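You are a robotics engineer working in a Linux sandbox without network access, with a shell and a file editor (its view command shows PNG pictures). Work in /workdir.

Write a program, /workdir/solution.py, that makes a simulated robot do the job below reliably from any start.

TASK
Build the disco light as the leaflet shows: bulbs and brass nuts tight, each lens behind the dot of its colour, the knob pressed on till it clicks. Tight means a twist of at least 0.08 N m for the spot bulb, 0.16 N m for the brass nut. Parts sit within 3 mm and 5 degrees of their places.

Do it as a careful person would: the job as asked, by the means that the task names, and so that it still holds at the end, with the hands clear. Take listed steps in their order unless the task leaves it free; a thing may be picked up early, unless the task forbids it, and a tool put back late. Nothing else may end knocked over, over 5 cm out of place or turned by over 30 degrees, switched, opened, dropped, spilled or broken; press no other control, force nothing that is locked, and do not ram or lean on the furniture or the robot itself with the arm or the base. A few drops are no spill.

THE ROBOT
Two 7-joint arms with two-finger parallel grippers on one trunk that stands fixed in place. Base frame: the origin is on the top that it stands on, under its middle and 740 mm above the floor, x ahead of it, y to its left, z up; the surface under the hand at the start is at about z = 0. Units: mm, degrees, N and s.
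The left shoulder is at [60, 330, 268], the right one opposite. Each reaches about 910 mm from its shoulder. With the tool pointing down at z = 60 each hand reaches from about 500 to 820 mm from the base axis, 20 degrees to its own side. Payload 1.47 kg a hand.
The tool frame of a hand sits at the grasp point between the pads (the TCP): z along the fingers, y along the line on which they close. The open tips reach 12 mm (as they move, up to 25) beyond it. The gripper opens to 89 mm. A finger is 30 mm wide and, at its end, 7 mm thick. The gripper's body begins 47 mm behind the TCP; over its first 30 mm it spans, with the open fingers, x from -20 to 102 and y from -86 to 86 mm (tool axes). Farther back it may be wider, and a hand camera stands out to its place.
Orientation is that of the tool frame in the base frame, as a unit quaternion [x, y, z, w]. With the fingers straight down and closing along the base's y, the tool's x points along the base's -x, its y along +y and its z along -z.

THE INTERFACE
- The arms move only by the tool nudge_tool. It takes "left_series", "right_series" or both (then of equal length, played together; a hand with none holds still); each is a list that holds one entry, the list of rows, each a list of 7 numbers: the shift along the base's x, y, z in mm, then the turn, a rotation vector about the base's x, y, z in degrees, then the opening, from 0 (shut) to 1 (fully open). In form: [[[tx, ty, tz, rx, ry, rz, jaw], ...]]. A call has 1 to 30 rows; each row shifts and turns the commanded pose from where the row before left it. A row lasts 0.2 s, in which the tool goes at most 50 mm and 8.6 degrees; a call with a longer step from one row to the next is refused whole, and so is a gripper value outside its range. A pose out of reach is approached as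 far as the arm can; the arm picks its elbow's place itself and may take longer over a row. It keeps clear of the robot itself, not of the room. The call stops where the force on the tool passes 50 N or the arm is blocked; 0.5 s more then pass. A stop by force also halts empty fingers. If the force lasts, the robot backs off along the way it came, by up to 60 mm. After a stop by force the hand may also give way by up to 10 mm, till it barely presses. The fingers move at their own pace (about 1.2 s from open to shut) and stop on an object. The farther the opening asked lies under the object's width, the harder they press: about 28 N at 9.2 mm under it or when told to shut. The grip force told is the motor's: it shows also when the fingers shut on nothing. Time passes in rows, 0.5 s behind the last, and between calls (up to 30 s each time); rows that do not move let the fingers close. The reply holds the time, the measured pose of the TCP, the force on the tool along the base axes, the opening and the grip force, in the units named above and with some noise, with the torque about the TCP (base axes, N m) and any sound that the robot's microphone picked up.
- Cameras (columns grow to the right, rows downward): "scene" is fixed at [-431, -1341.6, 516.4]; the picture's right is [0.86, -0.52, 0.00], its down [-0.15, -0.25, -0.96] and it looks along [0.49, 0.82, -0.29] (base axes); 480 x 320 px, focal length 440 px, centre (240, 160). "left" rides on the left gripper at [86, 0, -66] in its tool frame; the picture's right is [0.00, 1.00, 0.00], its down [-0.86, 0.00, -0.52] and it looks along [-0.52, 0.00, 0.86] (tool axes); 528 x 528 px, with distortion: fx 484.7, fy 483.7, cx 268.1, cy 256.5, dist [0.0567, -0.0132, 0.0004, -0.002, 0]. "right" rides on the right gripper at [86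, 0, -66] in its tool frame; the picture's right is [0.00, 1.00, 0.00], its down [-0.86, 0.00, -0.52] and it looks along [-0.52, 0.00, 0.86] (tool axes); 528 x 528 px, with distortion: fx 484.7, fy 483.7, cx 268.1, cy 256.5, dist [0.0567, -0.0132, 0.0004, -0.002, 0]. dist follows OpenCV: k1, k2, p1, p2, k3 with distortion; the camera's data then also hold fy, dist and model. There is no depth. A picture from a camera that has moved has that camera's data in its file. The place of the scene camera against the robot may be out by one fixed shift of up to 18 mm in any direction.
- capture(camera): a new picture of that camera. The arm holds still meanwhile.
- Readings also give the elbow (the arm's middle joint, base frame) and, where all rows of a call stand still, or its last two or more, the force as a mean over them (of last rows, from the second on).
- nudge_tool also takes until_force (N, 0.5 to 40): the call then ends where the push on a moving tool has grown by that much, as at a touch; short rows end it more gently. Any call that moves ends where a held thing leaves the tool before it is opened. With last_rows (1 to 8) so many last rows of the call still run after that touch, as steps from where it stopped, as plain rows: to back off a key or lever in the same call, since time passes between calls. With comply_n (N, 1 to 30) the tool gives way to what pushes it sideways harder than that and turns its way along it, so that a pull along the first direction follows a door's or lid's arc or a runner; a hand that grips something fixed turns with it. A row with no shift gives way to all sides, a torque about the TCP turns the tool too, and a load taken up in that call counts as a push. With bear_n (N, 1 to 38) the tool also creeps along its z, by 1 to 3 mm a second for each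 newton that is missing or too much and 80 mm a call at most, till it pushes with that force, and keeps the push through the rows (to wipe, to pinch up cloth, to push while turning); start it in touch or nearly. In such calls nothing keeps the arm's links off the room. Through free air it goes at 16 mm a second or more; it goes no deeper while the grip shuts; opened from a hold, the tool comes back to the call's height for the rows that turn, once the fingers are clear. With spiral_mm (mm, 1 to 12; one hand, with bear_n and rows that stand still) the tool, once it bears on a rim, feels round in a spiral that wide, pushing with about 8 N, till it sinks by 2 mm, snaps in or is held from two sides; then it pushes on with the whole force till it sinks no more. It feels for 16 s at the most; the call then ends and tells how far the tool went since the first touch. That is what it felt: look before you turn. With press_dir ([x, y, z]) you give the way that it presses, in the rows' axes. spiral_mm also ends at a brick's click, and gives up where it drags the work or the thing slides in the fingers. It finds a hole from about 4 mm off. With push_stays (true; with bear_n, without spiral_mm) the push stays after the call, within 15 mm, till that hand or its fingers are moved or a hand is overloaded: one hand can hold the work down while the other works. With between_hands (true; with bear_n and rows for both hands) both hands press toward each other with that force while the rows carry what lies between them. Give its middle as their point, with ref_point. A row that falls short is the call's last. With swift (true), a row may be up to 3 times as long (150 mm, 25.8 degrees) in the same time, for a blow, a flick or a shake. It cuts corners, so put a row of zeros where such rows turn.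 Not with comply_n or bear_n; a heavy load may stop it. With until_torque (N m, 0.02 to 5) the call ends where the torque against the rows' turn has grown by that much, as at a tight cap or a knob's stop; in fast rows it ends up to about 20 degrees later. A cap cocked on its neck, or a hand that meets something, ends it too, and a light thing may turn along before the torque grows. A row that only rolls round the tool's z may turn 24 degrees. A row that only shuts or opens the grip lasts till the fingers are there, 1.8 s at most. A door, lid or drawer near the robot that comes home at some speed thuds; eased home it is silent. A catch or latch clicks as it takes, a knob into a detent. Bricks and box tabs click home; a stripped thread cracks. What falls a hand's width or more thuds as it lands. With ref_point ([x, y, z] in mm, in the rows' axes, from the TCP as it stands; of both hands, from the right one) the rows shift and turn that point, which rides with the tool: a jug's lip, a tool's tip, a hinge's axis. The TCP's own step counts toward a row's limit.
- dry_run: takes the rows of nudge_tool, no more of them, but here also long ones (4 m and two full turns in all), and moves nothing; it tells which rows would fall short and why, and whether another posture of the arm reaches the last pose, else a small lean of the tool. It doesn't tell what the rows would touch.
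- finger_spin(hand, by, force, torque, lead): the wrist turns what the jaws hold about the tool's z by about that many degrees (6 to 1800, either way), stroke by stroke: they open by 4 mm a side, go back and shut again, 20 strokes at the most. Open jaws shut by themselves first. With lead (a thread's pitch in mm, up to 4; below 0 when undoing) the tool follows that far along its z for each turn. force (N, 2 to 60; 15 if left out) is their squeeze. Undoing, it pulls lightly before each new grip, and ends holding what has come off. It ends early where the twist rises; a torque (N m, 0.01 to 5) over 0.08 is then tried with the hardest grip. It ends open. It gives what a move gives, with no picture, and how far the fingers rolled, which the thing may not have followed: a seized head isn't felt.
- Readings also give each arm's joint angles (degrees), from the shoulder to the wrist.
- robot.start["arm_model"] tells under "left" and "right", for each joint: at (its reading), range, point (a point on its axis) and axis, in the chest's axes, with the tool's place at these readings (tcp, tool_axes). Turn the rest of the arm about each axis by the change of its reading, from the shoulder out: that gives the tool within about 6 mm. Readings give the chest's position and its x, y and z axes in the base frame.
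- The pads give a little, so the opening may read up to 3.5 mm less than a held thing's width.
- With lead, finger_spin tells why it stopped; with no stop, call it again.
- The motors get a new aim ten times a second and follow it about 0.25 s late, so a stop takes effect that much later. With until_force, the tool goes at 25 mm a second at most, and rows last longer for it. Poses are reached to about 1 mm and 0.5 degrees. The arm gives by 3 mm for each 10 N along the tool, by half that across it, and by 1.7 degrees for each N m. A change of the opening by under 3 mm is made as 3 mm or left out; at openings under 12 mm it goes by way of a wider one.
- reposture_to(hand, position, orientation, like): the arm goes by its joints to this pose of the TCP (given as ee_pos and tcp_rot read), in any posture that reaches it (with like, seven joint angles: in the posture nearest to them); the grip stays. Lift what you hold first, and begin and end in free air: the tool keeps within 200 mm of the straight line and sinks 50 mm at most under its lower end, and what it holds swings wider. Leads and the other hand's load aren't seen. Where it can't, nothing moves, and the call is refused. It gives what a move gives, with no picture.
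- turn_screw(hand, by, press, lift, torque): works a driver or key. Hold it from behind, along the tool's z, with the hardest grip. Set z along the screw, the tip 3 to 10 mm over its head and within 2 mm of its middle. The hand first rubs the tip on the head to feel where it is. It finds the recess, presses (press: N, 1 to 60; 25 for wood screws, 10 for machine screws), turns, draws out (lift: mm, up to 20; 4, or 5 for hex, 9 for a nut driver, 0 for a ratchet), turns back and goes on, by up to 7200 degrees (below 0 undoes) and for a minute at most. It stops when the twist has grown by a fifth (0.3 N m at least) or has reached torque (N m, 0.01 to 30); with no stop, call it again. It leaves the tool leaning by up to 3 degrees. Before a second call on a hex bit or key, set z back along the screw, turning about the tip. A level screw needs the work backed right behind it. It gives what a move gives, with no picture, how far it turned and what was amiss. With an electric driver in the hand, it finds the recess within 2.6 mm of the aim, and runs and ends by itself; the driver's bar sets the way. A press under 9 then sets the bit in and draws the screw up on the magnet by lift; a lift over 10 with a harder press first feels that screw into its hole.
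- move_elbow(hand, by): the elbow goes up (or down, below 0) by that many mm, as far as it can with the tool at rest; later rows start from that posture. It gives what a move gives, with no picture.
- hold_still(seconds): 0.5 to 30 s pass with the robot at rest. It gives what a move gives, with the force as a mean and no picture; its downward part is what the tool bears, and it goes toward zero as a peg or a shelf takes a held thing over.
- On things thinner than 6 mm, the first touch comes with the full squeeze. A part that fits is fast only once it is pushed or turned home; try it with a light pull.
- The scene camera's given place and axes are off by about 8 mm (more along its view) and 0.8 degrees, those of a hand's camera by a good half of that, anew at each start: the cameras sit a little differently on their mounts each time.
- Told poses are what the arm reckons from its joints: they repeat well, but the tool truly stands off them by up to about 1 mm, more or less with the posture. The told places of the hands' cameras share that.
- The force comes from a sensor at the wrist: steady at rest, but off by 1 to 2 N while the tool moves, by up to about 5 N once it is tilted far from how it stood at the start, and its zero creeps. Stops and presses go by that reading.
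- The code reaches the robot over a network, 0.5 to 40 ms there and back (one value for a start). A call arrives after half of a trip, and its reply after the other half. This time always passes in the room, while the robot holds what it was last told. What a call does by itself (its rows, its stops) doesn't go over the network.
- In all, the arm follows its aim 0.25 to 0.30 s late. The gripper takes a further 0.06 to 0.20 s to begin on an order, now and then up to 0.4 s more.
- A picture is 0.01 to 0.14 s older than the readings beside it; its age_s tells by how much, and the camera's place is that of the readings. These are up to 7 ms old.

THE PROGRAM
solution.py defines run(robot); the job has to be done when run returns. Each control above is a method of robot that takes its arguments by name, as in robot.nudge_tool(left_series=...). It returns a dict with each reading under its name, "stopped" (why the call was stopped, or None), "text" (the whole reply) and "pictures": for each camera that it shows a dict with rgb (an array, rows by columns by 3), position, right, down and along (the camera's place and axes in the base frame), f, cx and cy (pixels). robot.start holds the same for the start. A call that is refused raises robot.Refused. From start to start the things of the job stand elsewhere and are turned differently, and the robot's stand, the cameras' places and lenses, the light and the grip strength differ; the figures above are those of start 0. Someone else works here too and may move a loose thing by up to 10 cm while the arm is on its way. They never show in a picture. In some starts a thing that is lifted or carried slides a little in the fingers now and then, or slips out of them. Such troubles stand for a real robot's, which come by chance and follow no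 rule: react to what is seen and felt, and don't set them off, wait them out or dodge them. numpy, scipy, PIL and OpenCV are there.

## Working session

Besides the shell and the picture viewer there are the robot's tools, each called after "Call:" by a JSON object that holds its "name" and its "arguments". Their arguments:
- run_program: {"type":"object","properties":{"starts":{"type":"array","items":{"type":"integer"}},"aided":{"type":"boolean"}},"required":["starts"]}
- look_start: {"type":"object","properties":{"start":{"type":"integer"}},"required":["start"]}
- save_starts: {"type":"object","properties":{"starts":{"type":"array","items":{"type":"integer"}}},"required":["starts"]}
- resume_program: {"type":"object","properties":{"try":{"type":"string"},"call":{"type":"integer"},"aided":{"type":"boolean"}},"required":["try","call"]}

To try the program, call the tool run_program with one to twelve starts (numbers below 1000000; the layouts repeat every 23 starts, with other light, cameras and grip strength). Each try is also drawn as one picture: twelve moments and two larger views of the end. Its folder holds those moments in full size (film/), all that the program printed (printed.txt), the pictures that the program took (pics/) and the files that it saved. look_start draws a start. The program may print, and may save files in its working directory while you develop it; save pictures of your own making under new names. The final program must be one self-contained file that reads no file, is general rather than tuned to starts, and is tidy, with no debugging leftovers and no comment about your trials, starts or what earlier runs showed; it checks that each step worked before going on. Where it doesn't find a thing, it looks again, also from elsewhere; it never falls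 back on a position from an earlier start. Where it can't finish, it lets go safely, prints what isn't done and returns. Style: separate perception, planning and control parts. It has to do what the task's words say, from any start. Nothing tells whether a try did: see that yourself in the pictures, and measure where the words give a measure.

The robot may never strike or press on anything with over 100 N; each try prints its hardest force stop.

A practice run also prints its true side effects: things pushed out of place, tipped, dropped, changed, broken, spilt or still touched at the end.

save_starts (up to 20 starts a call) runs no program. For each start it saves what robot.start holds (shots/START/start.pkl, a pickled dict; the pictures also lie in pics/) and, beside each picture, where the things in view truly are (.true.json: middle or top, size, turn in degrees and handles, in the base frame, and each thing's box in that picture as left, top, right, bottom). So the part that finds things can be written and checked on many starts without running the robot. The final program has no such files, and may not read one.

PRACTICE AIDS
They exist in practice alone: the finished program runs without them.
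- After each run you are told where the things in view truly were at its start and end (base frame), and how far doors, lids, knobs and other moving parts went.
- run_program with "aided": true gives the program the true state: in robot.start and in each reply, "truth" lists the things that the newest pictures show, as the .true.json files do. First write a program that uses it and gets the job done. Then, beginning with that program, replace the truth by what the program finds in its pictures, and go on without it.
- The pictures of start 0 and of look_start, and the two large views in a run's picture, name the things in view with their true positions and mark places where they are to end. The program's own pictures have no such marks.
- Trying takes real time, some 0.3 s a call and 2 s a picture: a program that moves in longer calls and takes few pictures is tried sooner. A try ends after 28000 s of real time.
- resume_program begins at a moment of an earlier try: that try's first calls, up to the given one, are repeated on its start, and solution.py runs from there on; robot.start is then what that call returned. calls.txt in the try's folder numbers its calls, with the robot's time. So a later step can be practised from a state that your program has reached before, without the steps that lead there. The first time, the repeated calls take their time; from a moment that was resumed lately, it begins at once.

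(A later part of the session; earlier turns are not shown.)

```bash
cd /workdir && cat src/a_base.py src/b_things.py
```

```text
"""Builds the disco light of the leaflet: knob, bulbs, barrels, lenses, front plate, nuts.

Units are mm, degrees, N and s, in the robot's base frame. The file has five parts:
shapes (what the things and the robot look like), perception (where the things are),
planning (how a hand gets there), control (moving the arms) and the job itself.
"""
import itertools
import re
from collections import Counter
from dataclasses import dataclass, field, replace
from functools import cached_property, lru_cache
from operator import attrgetter
from typing import Callable

import cv2
import numpy as np
from scipy.optimize import least_squares
from scipy.spatial import ConvexHull
from scipy.spatial.transform import Rotation

# ======================================================================================
# Shapes
# ======================================================================================

UP = np.array([0.0, 0.0, 1.0])
TOOL_DOWN = np.diag([-1.0, 1.0, -1.0])


def turn(vector):
    """Rotation matrix of a rotation vector in degrees."""
    return cv2.Rodrigues(np.radians(np.asarray(vector, float)))[0]


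def turn_vector(matrix):
    return Rotation.from_matrix(matrix).as_rotvec(degrees=True)


def yawed(angle):
    return turn([0, 0, angle])


def wrapped(angle, period=360.0):
    return (angle + period / 2) % period - period / 2


def bearing(vector):
    return float(np.degrees(np.arctan2(vector[1], vector[0])))


def flat_distance(a, b):
    return float(np.hypot(a[0] - b[0], a[1] - b[1]))


def ring(radius, height, count=48, centre=(0.0, 0.0)):
    angle = np.linspace(0, 2 * np.pi, count, endpoint=False)
    return np.column_stack([centre[0] + radius * np.cos(angle), centre[1] + radius * np.sin(angle),
                            np.full(count, float(height))])


class Pose:
    """A place and a turn; pose(points) carries points from its own frame to the outer one."""

    def __init__(self, place, axes=None):
        self.place = np.array(place, float)
        self.axes = np.eye(3) if axes is None else np.array(axes, float)

    def __call__(self, points):
        return np.asarray(points, float) @ self.axes.T + self.place

    def __mul__(self, inner):
        return Pose(self(inner.place), self.axes @ inner.axes)

    def inverse(self):
        return Pose(-self.axes.T @ self.place, self.axes.T)

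    def shifted(self, shift):
        return Pose(self.place + shift, self.axes)

    def raised(self, height):
        return self.shifted(UP * height)

    def changed(self, change):
        """Shifted by change[:3] and turned by change[3:6], both in its own axes."""
        return self * Pose(change[:3], turn(change[3:6]))

    @property
    def yaw(self):
        return bearing(self.axes[:, 0])

    @property
    def tilt(self):
        return float(np.degrees(np.arccos(np.clip(self.axes[2, 2], -1, 1))))


def spun(angle):
    return Pose((0, 0, 0), yawed(angle))


def between(start, end, share):
    return Pose(start.place + share * (end.place - start.place),
                turn(share * turn_vector(end.axes @ start.axes.T)) @ start.axes)


def tool_axes(heading, lean=0.0):
    """Fingers down, the camera looking along heading; lean tips the fingers along heading."""
    return yawed(heading) @ turn([0, -lean, 0]) @ TOOL_DOWN


# ---- The robot ----

COLUMN, LEFT_COLUMN = np.array([60.0, -330.0, 0.0]), np.array([60.0, 330.0, 0.0])  # where the arms stand
FULL_OPENING = 89.0
CAMERA_MOUNT = Pose([86, 0, -66], turn([0, -31.08, 0]) @ yawed(90))


def tip_depth(opening):
    """How far the finger tips reach beyond the TCP; they swing on 55 mm links."""
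    return float(np.sqrt(55.0 ** 2 - (opening / 2 - 9) ** 2) - 30)


def box_corners(xs, ys, zs):
    return np.array(list(itertools.product(xs, ys, zs)), float)


def finger_pieces(opening):
    """Convex pieces of both fingers, as corner points in the tool frame."""
    y, z = opening / 2, tip_depth(opening)
    pieces = [box_corners((-16, 16), (y, y + 7), (z - 42, z)),
              box_corners((-11, 11), (y + 7, y + 13), (z - 42, z - 11)),
              np.array([(x, y + out, z - back) for x in (-13, 13)
                        for out, back in ((-2, 42), (16, 42), (42, 66), (42, 80), (-2, 66))])]
    return pieces + [piece * (1, -1, 1) for piece in pieces]


BODY_PIECES = [
    np.vstack([box_corners((-24, 24), (-52, 52), (-46,)), box_corners((-38, 38), (-48, 48), (-152,))]),
    box_corners((-58, -30), (-18, 18), (-118, -82)),
    np.array([(x, y, z) for y in (-21, 21) for x, z in ((96, -64), (108, -81), (45, -122), (34, -100))]),
    np.vstack([ring(40, -152, 12), ring(40, -280, 12)])]


# ---- The things of the job ----

@dataclass(eq=False)
class Shape:
    """Convex pieces, as corner points in the thing's own frame, and further edges that show on it."""
    pieces: list
    marks: list = field(default_factory=list)
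    under: list = field(default_factory=list)  # marks that show from below


def lathe(*profile, centre=(0.0, 0.0)):
    """Convex piece turned from (radius, height) pairs."""
    return np.vstack([ring(radius, height, centre=centre) for radius, height in profile])


@dataclass(eq=False)
class Pattern:
    """How a thing looks from above: a tint that fills `inside` and is missing `around`."""
    tint: str
    height: float
    size: float
    inside: Callable
    around: Callable
    least: float = 0.3
    floor: float = 0.0
    yaws: tuple = (0,)


def rings(inner, outer, centres=(0,)):
    return lambda x, y: np.any([(np.hypot(x - c, y) >= inner) & (np.hypot(x - c, y) <= outer)
                                for c in centres], axis=0)


def strip(length, near, far):
    return lambda x, y: (np.abs(x) <= length / 2) & (y >= near) & (y <= far)


# The case's frame: origin on the bench under its middle, x along its length, y toward the sockets.
LAMP_X, LAMP_Y, DOT_Y, POST_X, SHAFT = (-75, 0, 75), 20, -24, (-135, 135), (37.5, -42)
CASE_TOP = 50
LENS_COLOURS = ('red', 'green', 'blue')

CASE_BOX = np.vstack([box_corners((-155, 155), (-65, 65), (6, CASE_TOP - 2.2)),
                      box_corners((-152.8, 152.8), (-62.8, 62.8), (4, CASE_TOP))])
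DOTS = [ring(9.1, CASE_TOP, centre=(x, DOT_Y)) for x in LAMP_X]
SOCKETS = [ring(radius, 64, centre=(x, LAMP_Y)) for x in LAMP_X for radius in (21, 8.7)]
POSTS = [lathe((5.5, CASE_TOP), (5.5, 129), (3, 147), centre=(x, LAMP_Y)) for x in POST_X]
STUDS = [lathe((2.9, 134), (2.9, 146), (2, 147), centre=(x, LAMP_Y)) for x in POST_X]
BARE_CASE = Shape([], DOTS + SOCKETS)
CASE_PATTERN = Pattern('foreign', 40, 196, strip(300, -60, 60),
                       lambda x, y: strip(350, -85, 85)(x, y) & ~strip(322, -71, 71)(x, y), 0.25,
                       yaws=tuple(range(0, 180, 3)))
SOCKETS_PATTERN = Pattern('white', 62, 108, rings(12, 21, LAMP_X), rings(26, 32, LAMP_X), 0.3,
                          yaws=tuple(range(0, 180, 4)))
LEAFLET_PATTERN = Pattern('paper', 0, 250, strip(420, 2, 70),
                          lambda x, y: strip(480, -25, 25)(x, y) & ~strip(424, -2, 25)(x, y), 0.3,
                          yaws=tuple(range(0, 360, 3)))


ROUND_GRIPS = (*((lean, 0, 0) for lean in (0, 10, -10, 20, -20, 27, -30, 35, -40, 50, -50)),
               (25, -5, 0), (25, -10, 0), (35, -6, 0))


@dataclass(eq=False)
class Kind:
    """A sort of part. Its frame has the origin in the middle of its underside."""
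    name: str
    shape: Shape
    pattern: Pattern
    width: float  # between the pads
    grip: float  # lowest that the pads may reach
    entry: float  # height of its underside where it begins to go onto the case,
    seated: float  # where it comes to rest by itself,
    home: float  # and where it ends
    slack: float = 2.0  # how far short of seated it may be let go
    torque: float = 0.0  # to which it is screwed
    pitch: float = 0.0
    grips: tuple = ROUND_GRIPS  # lean of the hand, and how far along the part's x and z it is shifted
    turns: tuple = tuple(range(0, 360, 15))  # that leave it the same

    @property
    def size(self):
        return np.vstack(self.shape.pieces).max(axis=0)

    @property
    def standing(self):
        """What shows of it where it waits: a bulb's cap is sunk in its block."""
        return replace(self.shape, pieces=self.shape.pieces[self is BULB:])

    @property
    def middle(self):
        """Of what shows of it."""
        return UP * (np.vstack(self.standing.pieces)[:, 2].min() + self.size[2]) / 2

    @property
    def waist(self):
        """The middle of its widest stretch."""
        points = np.vstack(self.shape.pieces)
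        return UP * points[points[:, 0] == self.size[0], 2].mean()

    @property
    def patch(self):
        """How it looks from above whichever way up it lies."""
        if not self.is_round:
            return self.pattern
        inner, outer = min(self.size - self.middle), np.linalg.norm((self.size - self.middle)[1:])
        return Pattern('foreign' if self is BARREL else self.pattern.tint, 0, outer + 10,
                       rings(0, inner), rings(outer + 3, outer + 9))

    @property
    def is_round(self):
        return len(self.turns) > 2

    @property
    def depth(self):
        """How far it sinks by itself."""
        return self.entry - self.seated


KNOB = Kind('knob', Shape([lathe((10.5, 0), (10.5, 17.5), (9.5, 19))], [ring(10, 18.3)],
                          [ring(10.4, 0), ring(4.5, 0)]),
            Pattern('yellow', 12, 24, rings(0, 9), rings(17, 22), 0.45),
            width=21, grip=6, entry=64.5, seated=53.5, home=52, slack=5)
BULB = Kind('bulb', Shape([lathe((7, 0), (7, 22)), lathe((7, 22), (19.5, 47), (19.5, 57.6), (8, 64))],
                          [ring(19.7, 57.6)]),
            Pattern('white', 64, 30, rings(0, 16), rings(23, 29), 0.4, floor=6),
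            width=39, grip=45, entry=64, seated=59.5, home=50.5, torque=0.12, pitch=2.82)
BARREL = Kind('barrel', Shape([lathe((26, 0), (26, 76))], [ring(23.7, 76), ring(26.2, 76)],
                              [ring(23.7, 0), ring(26.2, 0)]),
              Pattern('bright', 76, 28, rings(23.5, 26.5), rings(17, 22), 0.15),
              width=52, grip=48, entry=114.5, seated=50, home=50)
LENS_SHAPE = Shape([lathe((22, 0), (26, 7), (26, 10)), lathe((21, 10), (21, 22), (18.8, 25.3), (8, 28.5))],
                   [ring(18.8, 25.3)], [ring(22.5, 0)])
LENSES = {colour: Kind(f'{colour} lens', LENS_SHAPE, Pattern(colour, 14, 40, rings(0, 23), rings(32, 38), 0.35),
                       width=42, grip=12, entry=126, seated=118.5, home=118.5)
          for colour in LENS_COLOURS}
PLATE = Kind('front plate',
             Shape([box_corners((-150, 150), (-29, 29), (0, 4))], [ring(21.8, 3.5, centre=(x, 0)) for x in LAMP_X]),
             Pattern('white', 18, 166, lambda x, y: strip(296, -27, 27)(x, y) & ~rings(0, 24, LAMP_X)(x, y),
                     lambda x, y: strip(324, -40, 40)(x, y) & ~strip(308, -33, 33)(x, y) | rings(0, 18, LAMP_X)(x, y),
                     floor=14, yaws=tuple(range(0, 180, 3))),
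             width=58, grip=-5, entry=147, seated=129, home=129,
             grips=tuple(itertools.product((0, 15, -15), (0, 20, -20, 37, -37, 55, -55), (0, 6))), turns=(0, 180))
PLATE_SLICES = [box_corners((x - 2.5, x + 2.5), (side * hole, side * 29), (0, 4))
                for x in np.arange(-147.5, 150, 5) for side in (1, -1)
                for hole in [np.sqrt(max(21.8 ** 2 - (np.abs(x - np.array(LAMP_X)).min() + 2.5) ** 2, 0))]]
NUT = Kind('nut', Shape([lathe((7, 0), (7, 4)), lathe((11.7, 4), (11.7, 15), (11.2, 16))],
                        [ring(11.2, 16), ring(2.8, 16)], [ring(7, 0), ring(4, 0), ring(11.5, 4)]),
           Pattern('yellow', 10, 24, rings(0, 10), rings(17, 22), 0.45),
           width=23.5, grip=4, entry=147, seated=140, home=133, slack=3, torque=0.24, pitch=1.0)


@dataclass(eq=False)
class Part:
    kind: Kind
    pose: Pose

    @property
    def middle(self):
        return self.pose(self.kind.middle)

    @property
    def is_ready(self):
        """Whether one grip takes it from here to its seat. A bulb cannot be stood up, so it may lie."""
        return self.pose.tilt < (85 if self.kind is BULB else 30)

    def pieces(self):
        """The convex pieces by which it hides what lies behind it."""
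        return [self.pose(piece) for piece in (PLATE_SLICES if self.kind is PLATE else self.kind.shape.pieces)]


@dataclass(eq=False)
class Seat:
    """Where a part belongs, in the case's frame."""
    kind: Kind
    x: float
    y: float

    def pose(self, height):
        return Pose((self.x, self.y, height))


def seats_in_order(dot_colours):
    """The leaflet's steps; dot_colours are those of the dots at LAMP_X."""
    lamps = list(zip(LAMP_X, dot_colours))[::-1]
    return ([Seat(KNOB, *SHAFT)]
            + [Seat(kind, x, LAMP_Y) for kind in (BULB, BARREL) for x, _ in lamps]
            + [Seat(LENSES[colour], x, LAMP_Y) for x, colour in lamps]
            + [Seat(PLATE, 0, LAMP_Y)] + [Seat(NUT, x, LAMP_Y) for x in POST_X])
```

```bash
cd /workdir && cat src/c_see.py
```

```text
# ======================================================================================
# Perception
# ======================================================================================


class Camera:
    """What is learnt about one hand camera: how it sits on the hand and how it shows the bench."""

    def __init__(self):
        self.mount = CAMERA_MOUNT
        self.bench_colour = None
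        self.is_calibrated = False

    def learn_colour(self, views):
        pixels = np.vstack([view.rgb[::6, ::6].reshape(-1, 3) for view in views])
        red, green, blue = pixels.T
        bluish = pixels[(blue > 1.2 * red) & (blue > green) & (blue < 2.5 * red) & (blue > 40)]
        brightness = bluish.sum(axis=1)
        self.bench_colour = np.median(bluish[brightness >= np.median(brightness)], axis=0)


GREY = np.array([1.15, 1.0, 0.85])  # a colourless thing, as a multiple of the bench's colour


def ramp(value, low, high):
    return np.clip((value - low) / (high - low), 0, 1)


class View:
    """One picture of a hand camera, with the pose of the tool when it was taken."""

    def __init__(self, picture, tool_place, opening, camera):
        told = np.column_stack([picture['right'], picture['down'], picture['along']])
        self.tool = Pose(tool_place, Rotation.from_matrix(told).as_matrix() @ CAMERA_MOUNT.axes.T)
        self.camera, self.opening = camera, opening
        self.rgb = np.asarray(picture['rgb'], np.float32)
        self.focal = np.array([picture['f'], picture.get('fy', picture['f'])])
        self.centre = np.array([picture['cx'], picture['cy']])
        self.distortion = list(picture.get('dist', np.zeros(5)))

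    @property
    def eye(self):
        return self.tool * self.camera.mount

    def project(self, points):
        seen = self.eye.inverse()(points)
        depth = np.maximum(seen[..., 2], 5.0)
        x, y = seen[..., 0] / depth, seen[..., 1] / depth
        k1, k2, p1, p2, k3 = self.distortion
        square = np.minimum(x * x + y * y, 1.0)
        gain = 1 + square * (k1 + square * (k2 + square * k3))
        bent = np.stack([x * gain + 2 * p1 * x * y + p2 * (square + 2 * x * x),
                         y * gain + 2 * p2 * x * y + p1 * (square + 2 * y * y)], axis=-1)
        return bent * self.focal + self.centre

    def paint(self, pieces, values, blank):
        """A picture in which convex pieces (base frame) are filled with their values, one after the other."""
        image = np.full(self.rgb.shape[:2], blank, np.float32)
        for piece, value in zip(pieces, values):
            spots = np.clip(self.project(piece), -5000, 5000).astype(np.float32)
            cv2.fillConvexPoly(image, np.round(cv2.convexHull(spots) * 8).astype(np.int32), value, shift=3)
        return image

    def sight(self, hiding=()):
        """A test for points (n, m, 3): are they in the picture, and neither behind a finger nor under a piece?"""
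        hiding = sorted(hiding, key=lambda piece: piece[:, 2].max())
        fingers = [self.tool(piece) for piece in finger_pieces(self.opening)]
        tops = self.paint(hiding + fingers, [piece[:, 2].max() - 4.5 for piece in hiding] + [1e4] * len(fingers), -1e4)
        tops = cv2.dilate(tops, np.ones((9, 9)), borderValue=1e4)
        return lambda points: points[..., 2] > cv2.remap(tops, self.project(points).astype(np.float32), None,
                                                         cv2.INTER_NEAREST, borderValue=1e4)

    @cached_property
    def slopes(self):
        """Products of the colour gradients: xx, xy and yy."""
        smooth = cv2.GaussianBlur(self.rgb, (0, 0), 0.9)
        across, down = np.gradient(smooth, axis=1), np.gradient(smooth, axis=0)
        return np.dstack([(a * b).sum(axis=2) for a, b in ((across, across), (across, down), (down, down))])

    @cached_property
    def faintest_edge(self):
        """The least change of colour per pixel that stands out from the picture's grain."""
        return max(2.0, 2.8 * float(np.sqrt(np.median(self.slopes[::3, ::3, 0]))))

    def edge_strength(self, spots, normals):
        """Colour change per pixel along the normals (n, 2) at the spots (n, m, 2)."""
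        xx, xy, yy = np.moveaxis(sample(self.slopes, spots), -1, 0)
        x, y = normals[:, :1], normals[:, 1:]
        return np.sqrt(np.maximum(xx * x * x + 2 * xy * x * y + yy * y * y, 0))

    @lru_cache(maxsize=40)
    def tint(self, name):
        """How much each pixel looks like that colour, judged against the colour of the bench."""
        colour = cv2.GaussianBlur(self.rgb, (0, 0), 0.7) / self.camera.bench_colour.astype(np.float32)
        total = colour.sum(axis=2)
        red, green, blue = np.moveaxis((colour + 0.06) / (total[..., None] + 0.18), -1, 0)
        tints = {
            'red': lambda: ramp(red - green, 0.28, 0.42),
            'green': lambda: ramp(green - np.maximum(red, blue), 0.04, 0.16),
            'blue': lambda: ramp(blue - red, 0.12, 0.24),
            'yellow': lambda: ramp(green - blue, 0.10, 0.18) * ramp(red, 0.36, 0.42),
            'white': lambda: ramp(total, 2.8, 4.4) * ramp(blue, 0.17, 0.22) * ramp(red - blue, 0.02, 0.06),
            'paper': lambda: ramp(total, 0.8, 1.6) * ramp(red - blue, 0.04, 0.09),
            'bright': lambda: ramp(total, 0.0, 4.0),
            'foreign': lambda: np.maximum(ramp(np.ptp([red, green, blue], axis=0), 0.04, 0.09),
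                                          1 - ramp(total, 0.6, 1.2))}
        return tints[name]().astype(np.float32)


def sample(image, spots):
    return cv2.remap(image, spots.astype(np.float32), None, cv2.INTER_LINEAR, borderValue=0)


# ---- Rough places: patterns in the view from above ----

CELL = 2.0
MIDDLE, SPAN = np.array([320.0, -230.0, 0.0]), 580.0  # of the stretch of bench that the hands reach


def top_view(views, tint, height, centre, reach, hiding=()):
    """A tint as it lies in a level plane, averaged over the views, and where any of them sees it."""
    steps = np.arange(-round(reach / CELL), round(reach / CELL) + 1) * CELL
    x, y = np.meshgrid(centre[0] + steps, centre[1] + steps)
    plane = np.dstack([x, y, np.full_like(x, height)])
    total, count = np.zeros((2, *x.shape), np.float32)
    for view in views:
        seen = view.sight(hiding)(plane)
        total += seen * sample(view.tint(tint), view.project(plane))
        count += seen
    return plane, total / np.maximum(count, 1e-3), np.minimum(count, 1)


def search(views, pattern, centre, reach, hiding=(), most=8):
    """Poses within reach of the centre at which the pattern shows, the clearest first."""
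    plane, tint, seen = top_view(views, pattern.tint, pattern.height, centre, reach + pattern.size, hiding)
    steps = np.arange(-round(pattern.size / CELL), round(pattern.size / CELL) + 1) * CELL
    offsets = np.dstack(np.meshgrid(steps, steps))

    def mean(region):
        kernel = (region / region.sum()).astype(np.float32)
        filtered = [cv2.filter2D(image, -1, kernel, borderType=cv2.BORDER_CONSTANT) for image in (tint * seen, seen)]
        return filtered[0] / np.maximum(filtered[1], 0.7)

    best, best_yaw = np.zeros((2, *tint.shape), np.float32)
    for yaw in pattern.yaws:
        x, y = np.moveaxis(offsets @ yawed(yaw)[:2, :2], -1, 0)
        score = mean(pattern.inside(x, y)) - mean(pattern.around(x, y))
        best_yaw[score > best] = yaw
        best = np.maximum(best, score)
    peaks = (best == cv2.dilate(best, np.ones((15, 15)))) & (best > pattern.least)
    peaks &= np.linalg.norm(plane[..., :2] - centre[:2], axis=2) < reach
    order = np.argsort(-best[peaks])[:most]
    return [(float(score), Pose((*place[:2], pattern.floor), yawed(yaw)))
            for score, place, yaw in zip(best[peaks][order], plane[peaks][order], best_yaw[peaks][order])]


def patches(views, kind, centre, reach, heights, hiding):
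    """Poses at any of these heights at which a patch of this kind's tint and size shows, the clearest first."""
    found = [each for height in heights
             for each in search(views, replace(kind.patch, height=height, floor=height), centre, reach, hiding)]
    return [pose for _, pose in sorted(found, key=lambda each: -each[0])]


def bare_spots(views):
    """Places with nothing but the bench's top all round them."""
    plane, foreign, seen = top_view(views, 'foreign', 0, MIDDLE, SPAN)
    room = CELL * cv2.distanceTransform(((foreign < 0.5) * seen).astype(np.uint8), cv2.DIST_L2, 3)
    return plane[::25, ::25][room[::25, ::25] > 70]


# ---- Exact places: a model's edges laid on the picture's ----


def outline(view, piece, pose):
    """Points (own frame) along the silhouette of a convex piece, and its normals in the picture."""
    spots = view.project(pose(piece))
    order = cv2.convexHull(spots.astype(np.float32), returnPoints=False)[:, 0]
    order = np.r_[order, order[0]]
    sides = np.diff(spots[order], axis=0)
    lengths = np.linalg.norm(sides, axis=1) + 1e-9
    ends = np.r_[0, np.cumsum(lengths)]
    along = np.linspace(0, ends[-1], int(np.clip(ends[-1] / 3, 12, 160)), endpoint=False)
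    side = np.searchsorted(ends, along, side='right') - 1
    points = np.column_stack([np.interp(along, ends, column) for column in piece[order].T])
    return points, sides[side][:, ::-1] * (1, -1) / lengths[side][:, None]


class Edges:
    """The edges of a shape that one view should show, and where they are found in it."""

    def __init__(self, view, shape, pose, hiding=()):
        self.view = view
        shows = view.sight(hiding)
        inner = cv2.erode(view.paint(map(pose, shape.pieces), itertools.repeat(1), 0), np.ones((5, 5)))
        points, normals = [], []
        eye_height = pose.inverse()(view.eye.place)[2]
        marks = ([mark for mark in shape.marks if mark[0, 2] < eye_height]
                 + [mark for mark in shape.under if mark[0, 2] > eye_height])
        for index, piece in enumerate(shape.pieces + marks):
            rim, across = outline(view, piece, pose)
            shown = shows(pose(rim)[None])[0]
            if index < len(shape.pieces):
                shown &= sample(inner, view.project(pose(rim))[None])[0] < 0.5
            points.append(rim[shown])
            normals.append(across[shown])
        self.points, self.normals = np.vstack(points), np.vstack(normals)
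        self.spots = view.project(pose(self.points))
        self.found = self.spots
        self.weight = np.zeros(len(self.points))

    def best_shift(self, reach):
        """The shift in the picture that lays most of the outline on edges."""
        steps = np.arange(-reach, reach + 1.0)
        shifts = np.dstack(np.meshgrid(steps, steps)).reshape(-1, 2)
        strength = self.view.edge_strength(self.spots[:, None] + shifts, self.normals)
        return shifts[np.argmax((strength / (strength + 4 * self.view.faintest_edge)).sum(axis=0))]

    def match(self, window, reach=0):
        """Find the nearest clear edge across each point, within window pixels."""
        spots = self.spots + (self.best_shift(reach) if reach else 0)
        steps = np.arange(-np.ceil(window) - 1, np.ceil(window) + 2)
        strength = self.view.edge_strength(spots[:, None] + steps[:, None] * self.normals[:, None], self.normals)
        before, here, after = strength[:, :-2], strength[:, 1:-1], strength[:, 2:]
        crest = (here >= before) & (here > after) & (here > self.view.faintest_edge)
        pick = np.argmax(crest * np.sqrt(here) / (1 + (steps[1:-1] / window) ** 2), axis=1)
        before, here, after, crest = (a[np.arange(len(pick)), pick] for a in (before, here, after, crest))
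        offset = steps[1:-1][pick] + 0.5 * (after - before) / np.maximum(2 * here - before - after, 1e-6)
        self.found = spots + (crest * offset)[:, None] * self.normals
        self.weight = crest * here / (here + 2 * self.view.faintest_edge)
        return self

    def misses(self, pose):
        return ((self.view.project(pose(self.points)) - self.found) * self.normals).sum(axis=1)

    def hits(self, pose):
        pixels_per_mm = self.view.focal[0] / np.linalg.norm(pose(self.points) - self.view.eye.place, axis=1)
        return int(((np.abs(self.misses(pose)) < np.maximum(1.2, 0.5 * pixels_per_mm)) & (self.weight > 0)).sum())


def shown_edges(views, shape, pose, hiding=()):
    edges = [Edges(view, shape, pose, hiding) for view in views]
    return [each for each in edges if len(each.points) >= 10]


def solve(misses, count):
    return least_squares(misses, np.zeros(count), loss='cauchy', f_scale=0.5, xtol=1e-4, ftol=1e-4).x


SURE, LIKELY = 0.55, 0.45  # share of its edges that a thing has to show: to be found, and to be where it was
WAYS = np.eye(6)  # in which a pose may be off: shifts along its own axes, then turns round them
ON_BENCH, UPWARD, TURNING, TIPPING = WAYS[:2], WAYS[2:3], WAYS[5:], WAYS[3:5]


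def sideways(view, pose, point=(0, 0, 0)):
    """The two ways in which one picture tells well where a point (own frame) is: across the line of sight."""
    line = pose.inverse()(view.eye.place) - point
    return np.linalg.svd(line[None])[2][1:] @ WAYS[:3]


def fit(views, shape, pose, ways, hiding=(), reach=5, settle=True):
    """The pose near this one that suits the pictures best, and the share of its edges that show."""
    spread = np.vstack(ways)
    support = 0.0
    for window, shift in ((4.0, reach), (2.5, 0), (2.0, 0)) if settle else ((4.0, reach), (2.0, reach)):
        edges = [each.match(window, shift) for each in shown_edges(views, shape, pose, hiding)]
        if not edges:
            return pose, 0.0

        def misses(change):
            moved = pose.changed(change @ spread)
            return np.concatenate([each.misses(moved) * each.weight for each in edges] + [0.05 * change])

        pose = pose.changed(solve(misses, len(spread)) @ spread)
        hits = sum(each.hits(pose) if settle else np.count_nonzero(each.weight) for each in edges)
        support = hits / sum(len(each.points) for each in edges)
    return pose, support


def attitude(tilt, heading):
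    return yawed(heading) @ turn((0, tilt, 0))


def fit_any_way_up(views, kind, rough, hiding):
    """The pose of a part whose middle is about at rough, however it has fallen, and the share of its edges that show."""
    if kind.is_round:
        ways, rows = WAYS[:5], ((0, 1), (35, 6), (72, 10), (108, 10), (145, 6), (180, 1))
        attitudes = [attitude(tilt, 360 * step / steps) for tilt, steps in rows for step in range(steps)]
    else:
        ways, attitudes = WAYS, [rough.axes @ turn((tilt, 0, 0)) for tilt in (0, 15, -15)]

    def evidence(found):
        return (found[1] - 0.5) * sum(len(each.points) for each in shown_edges(views, kind.shape, found[0], hiding))

    fits = [fit(views, kind.shape, Pose(rough.place - axes @ kind.middle, axes), [ways], hiding, 8) for axes in attitudes]
    return max((fit(views, kind.shape, pose, [ways], hiding) for pose, _ in sorted(fits, key=evidence)[-4:]), key=evidence)


def settled(kind, pose):
    """The pose of a round part with its y level; within a few degrees of upright, it is taken to be so."""
    axis = pose.axes[:, 2] * (np.sign(pose.axes[2, 2]) if kind is BARREL else 1)
    tilt = np.degrees(np.arccos(np.clip(axis[2], -1, 1)))
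    axes = attitude(tilt, bearing(axis)) if tilt > 4 else yawed(bearing(COLUMN - pose.place))
    return Pose(pose(kind.middle) - axes @ kind.middle, axes)


def calibrate(camera, views, pose):
    """Learn how the camera sits on the hand from views of the bare case; gives the case's pose."""
    spread = np.vstack([ON_BENCH, TURNING])
    for window, shift in ((5.0, 20), (4.0, 6), (2.5, 0), (2.0, 0)):
        edges = [each.match(window, shift) for each in shown_edges(views, BARE_CASE, pose)]
        mount, start = camera.mount, pose

        def adjust(change):
            camera.mount = mount.changed(change[:6])
            return start.changed(change[6:] @ spread)

        def misses(change):
            moved = adjust(change)
            return np.concatenate([each.misses(moved) * each.weight for each in edges] + [0.05 * change])

        pose = adjust(solve(misses, 9))
    camera.is_calibrated = sum(each.hits(pose) for each in edges) > SURE * sum(len(each.points) for each in edges)
    if not camera.is_calibrated:
        camera.mount = CAMERA_MOUNT
    return pose


def colour_at(views, points):
    """Mean colour at the points over the views that show them all, as a multiple of the bench's."""
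    colours = []
    for view in views:
        if view.sight()(points[None]).all():
            colours.append(sample(view.rgb, view.project(points)[None])[0].mean(axis=0) / view.camera.bench_colour)
    return np.mean(colours, axis=0) if colours else np.ones(3)


def has_colour(views, part, hiding):
    """False for a lens that does not show its colour: by its edges alone, an empty barrel passes for one."""
    if part.kind not in LENSES.values():
        return True
    points = part.pose(np.vstack([ring(8, 28.5), ring(15, 26.5)]))[None]
    tints = [sample(view.tint(part.kind.pattern.tint), view.project(points))[view.sight(hiding)(points)]
             for view in views]
    return np.concatenate(tints).sum() > 0.15 * sum(map(len, tints))


# ---- What stands where ----

FLOORS = (0, 26, CASE_TOP, 130)  # on which a fallen part may lie: the bench, the bulbs' block, the case, the plate


class Bench:
    """What is known of the things on the bench, and how pictures add to it."""

    def __init__(self):
        self.case = None
        self.leaflet = None
        self.loose = []
        self.fitted = {}  # the pose of the part on each seat, in the case's frame
        self.bulb_holes = []
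        self.bare = []  # spots on which a part may be set down

    def parts(self, but=None):
        """The loose and the fitted parts, but for one loose part or the part on one seat."""
        return ([part for part in self.loose if part is not but]
                + [Part(seat.kind, self.case * pose) for seat, pose in self.fitted.items() if seat is not but])

    def stock(self, kind):
        return [part for part in self.loose if part.kind is kind]

    def hiding(self, but=None):
        """Pieces of the things that may hide a part."""
        return ([self.case(piece) for piece in (CASE_BOX, *POSTS)]
                + [piece for part in self.parts(but) for piece in part.pieces()])

    def fit_case(self, views, pose, ways, held=(), **options):
        """Lay the marks of the case and of what is fitted to it on the pictures."""
        marks = [place(mark) for seat, place in self.fitted.items()
                 for mark in seat.kind.shape.pieces + seat.kind.shape.marks]
        hiding = [piece for seat, place in self.fitted.items() for piece in Part(seat.kind, pose * place).pieces()]
        return fit(views, Shape([CASE_BOX], DOTS + SOCKETS + STUDS + marks), pose, ways, hiding + list(held), **options)

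    def find_case(self, views):
        """Look for the bare case by its sockets, and later by its outline near where it stood."""
        if self.fitted:
            peaks = search(views, CASE_PATTERN, self.case.place, 160, most=2)
            roughs = [self.case] + [found * spun(side) for _, found in peaks for side in (0, 180)]
        else:
            peaks = search(views, SOCKETS_PATTERN, MIDDLE, SPAN, most=2)
            roughs = [found * spun(side) * Pose((0, -LAMP_Y, 0)) for _, found in peaks for side in (0, 180)]
        fits = [self.fit_case(views, rough, (ON_BENCH, TURNING), reach=16, settle=False) for rough in roughs]
        pose, support = max(fits, key=lambda each: each[1], default=(None, 0))
        if support > SURE and views[0].camera.is_calibrated:
            pose, support = self.fit_case(views, pose, (ON_BENCH, TURNING))
        if support > SURE:
            self.case = pose
        return support > SURE

    def track_case(self, view, seat, held):
        """Lay the case on a picture of one of its seats again; False if it is not where it was."""
        spot = seat.pose(seat.kind.seated).place
        ways = [sideways(view, self.case, spot)]
        if seat.kind in (KNOB, BULB):  # later, too little of the case itself shows to tell how it is turned
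            ways.append(TURNING)
        hiding = Part(held.kind, view.tool * held.pose).pieces()
        pose, support = self.fit_case([view], self.case, ways, hiding, reach=8)
        is_there = support > LIKELY and np.linalg.norm(pose(spot) - self.case(spot)) < 4
        if is_there:
            self.case = pose
        return is_there

    def shows_on(self, view, seat):
        """Whether one picture shows the part on this seat where it is believed to be."""
        kind, pose = seat.kind, self.case * self.fitted[seat]
        ways = [sideways(view, pose, kind.size[2] * UP)]
        fitted, support = fit([view], kind.standing, pose, ways, self.hiding(but=seat), reach=8)
        return (support > SURE and np.linalg.norm(fitted.place - pose.place) < 2.5
                and has_colour([view], Part(kind, fitted), self.hiding(but=seat)))

    def check_seat(self, views, seat):
        """Tell by pictures from several sides whether its part has gone onto this seat."""
        kind = seat.kind
        fits = [fit(views, kind.standing, self.case * seat.pose(height), [ON_BENCH, UPWARD], self.hiding(but=seat))
                for height in (kind.home, kind.seated)]
        pose, support = max(fits, key=lambda each: each[1])
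        x, y, height = self.case.inverse()(pose.place)
        self.fitted.pop(seat, None)
        if (support > SURE and flat_distance((x, y), (seat.x, seat.y)) < 3 and height < kind.seated + kind.slack
                and has_colour(views, Part(kind, pose), self.hiding())):
            self.fitted[seat] = seat.pose(np.clip(height, kind.home, kind.seated))

    def dot_colours(self, views):
        colours = [colour_at(views, self.case(ring(4, CASE_TOP, 8, (x, DOT_Y)))) / GREY for x in LAMP_X]
        order = max(itertools.permutations(range(3)),
                    key=lambda order: sum(colour[i] for colour, i in zip(colours, order)))
        return [LENS_COLOURS[i] for i in order]

    def find_leaflet(self, views):
        self.leaflet = next((pose for _, pose in search(views, LEAFLET_PATTERN, self.case((0, 200, 0)), 300)
                             if pose.inverse()(self.case.place)[1] < -60), self.leaflet)

    def is_on_case(self, place):
        return (np.abs(self.case.inverse()(place)[:2]) < (155, 65)).all()

    def is_taken(self, place):
        """True at a known part and within the leaflet, whose drawings look like parts."""
        x, y, _ = self.leaflet.inverse()(place)
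        return abs(x) < 210 and y > 0 or any(np.linalg.norm(place - part.middle) < min(part.kind.size) + 8
                                             for part in self.parts())

    def sightings(self, views, kind):
        """Poses at which the views show an upright part of this kind that is not yet known, the surest first."""
        found = []
        for score, rough in search(views, kind.pattern, MIDDLE, SPAN):
            if self.is_on_case(rough.place) or self.is_taken(rough(kind.middle)):
                continue
            if kind.is_round:  # any turn suits it, so let it face the arm
                rough = Pose(rough.place, yawed(bearing(COLUMN - rough.place)))
            pose, support = fit(views, kind.standing, rough, [ON_BENCH] + [TURNING] * (not kind.is_round),
                                self.hiding())
            if kind in (KNOB, NUT):
                middle, top = (colour_at(views, pose(ring(radius, kind.size[2], 8))).sum() for radius in (1, 7))
                support *= (middle < 0.8 * top) == (kind is NUT)
            if support > SURE:
                found.append((score * support, pose))
        return [pose for _, pose in sorted(found, key=lambda each: -each[0])]

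    def take_stock(self, views, kinds):
        """Look for one upright loose part for each of the kinds."""
        for kind in dict.fromkeys(kinds):
            self.loose += [Part(kind, pose) for pose in self.sightings(views, kind)[:kinds.count(kind)]]
        self.bulb_holes = [part.pose.place for part in self.loose if part.kind is BULB]

    def check_stock(self, views):
        """Forget the loose parts that are no longer where they were."""
        for part in list(self.loose):
            pose, support = fit(views, part.kind.standing, part.pose, [WAYS[:3]], self.hiding(but=part))
            if support < SURE or np.linalg.norm(pose.place - part.pose.place) > 3:
                self.loose.remove(part)

    def suspects(self, views, kind):
        """Rough poses of the middles of what may be a missing part of this kind, the likeliest first."""
        heights = [floor + min(kind.size - kind.middle) for floor in FLOORS[:1 if kind is BARREL else None]]
        sockets = [self.case((x, LAMP_Y, 64)) for x in LAMP_X]
        found = [pose * Pose(kind.middle) for pose in self.sightings(views, kind)]
        for pose in patches(views, kind, MIDDLE, SPAN, heights, self.hiding()):
            if (not self.is_taken(pose.place) and all(flat_distance(pose.place, each.place) > 35 for each in found)
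                    and all(np.linalg.norm(pose.place - socket) > 25 for socket in sockets)):
                found.append(pose)
        return found

    def identify(self, views, kind, rough):
        """Take a part into stock if the views show one near the rough pose of its middle, whichever way up."""
        views, hiding = [view for view in views if view.sight()(rough.place[None, None]).all()], self.hiding()
        heights = np.arange(max(rough.place[2] - 24, 2), rough.place[2] + 25, 6)
        rough = next((pose for pose in patches(views, kind, rough.place, 45, heights, hiding)
                      if not self.is_taken(pose.place)), rough)
        pose, support = fit_any_way_up(views, kind, rough, hiding)
        if support > SURE and not self.is_taken(pose(kind.middle)):
            self.loose.append(Part(kind, settled(kind, pose) if kind.is_round else pose))

    def track_part(self, view, part):
        """Lay a loose part on a picture again; False if it is not where it was."""
        kind = part.kind
        ways = [sideways(view, part.pose, kind.size[2] * UP)] + [TURNING] * (not kind.is_round)
        pose, support = fit([view], kind.standing, part.pose, ways, self.hiding(but=part), reach=8)
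        if support > SURE:
            part.pose = pose
        return support > SURE


def first_hold(view, held):
    """The pose in the tool of a part that has just been gripped."""
    pose = view.tool * held.pose
    fitted, support = fit([view], held.kind.standing, pose, [sideways(view, pose, held.kind.size[2] * UP)], reach=8)
    return view.tool.inverse() * fitted if support > SURE else held.pose


def present_hold(view, held):
    """The pose in the tool of a part that may have slid or swung between the pads; None if it cannot be told."""
    pose = view.tool * held.pose
    (slid, sliding), (swung, swinging) = (fit([view], held.kind.shape, pose, ways, reach=30)
                                          for ways in ([UPWARD], [WAYS[::2]]))
    if max(sliding, swinging) < SURE:
        return None
    return view.tool.inverse() * (swung if swinging > sliding + 0.25 or sliding < SURE else slid)
```

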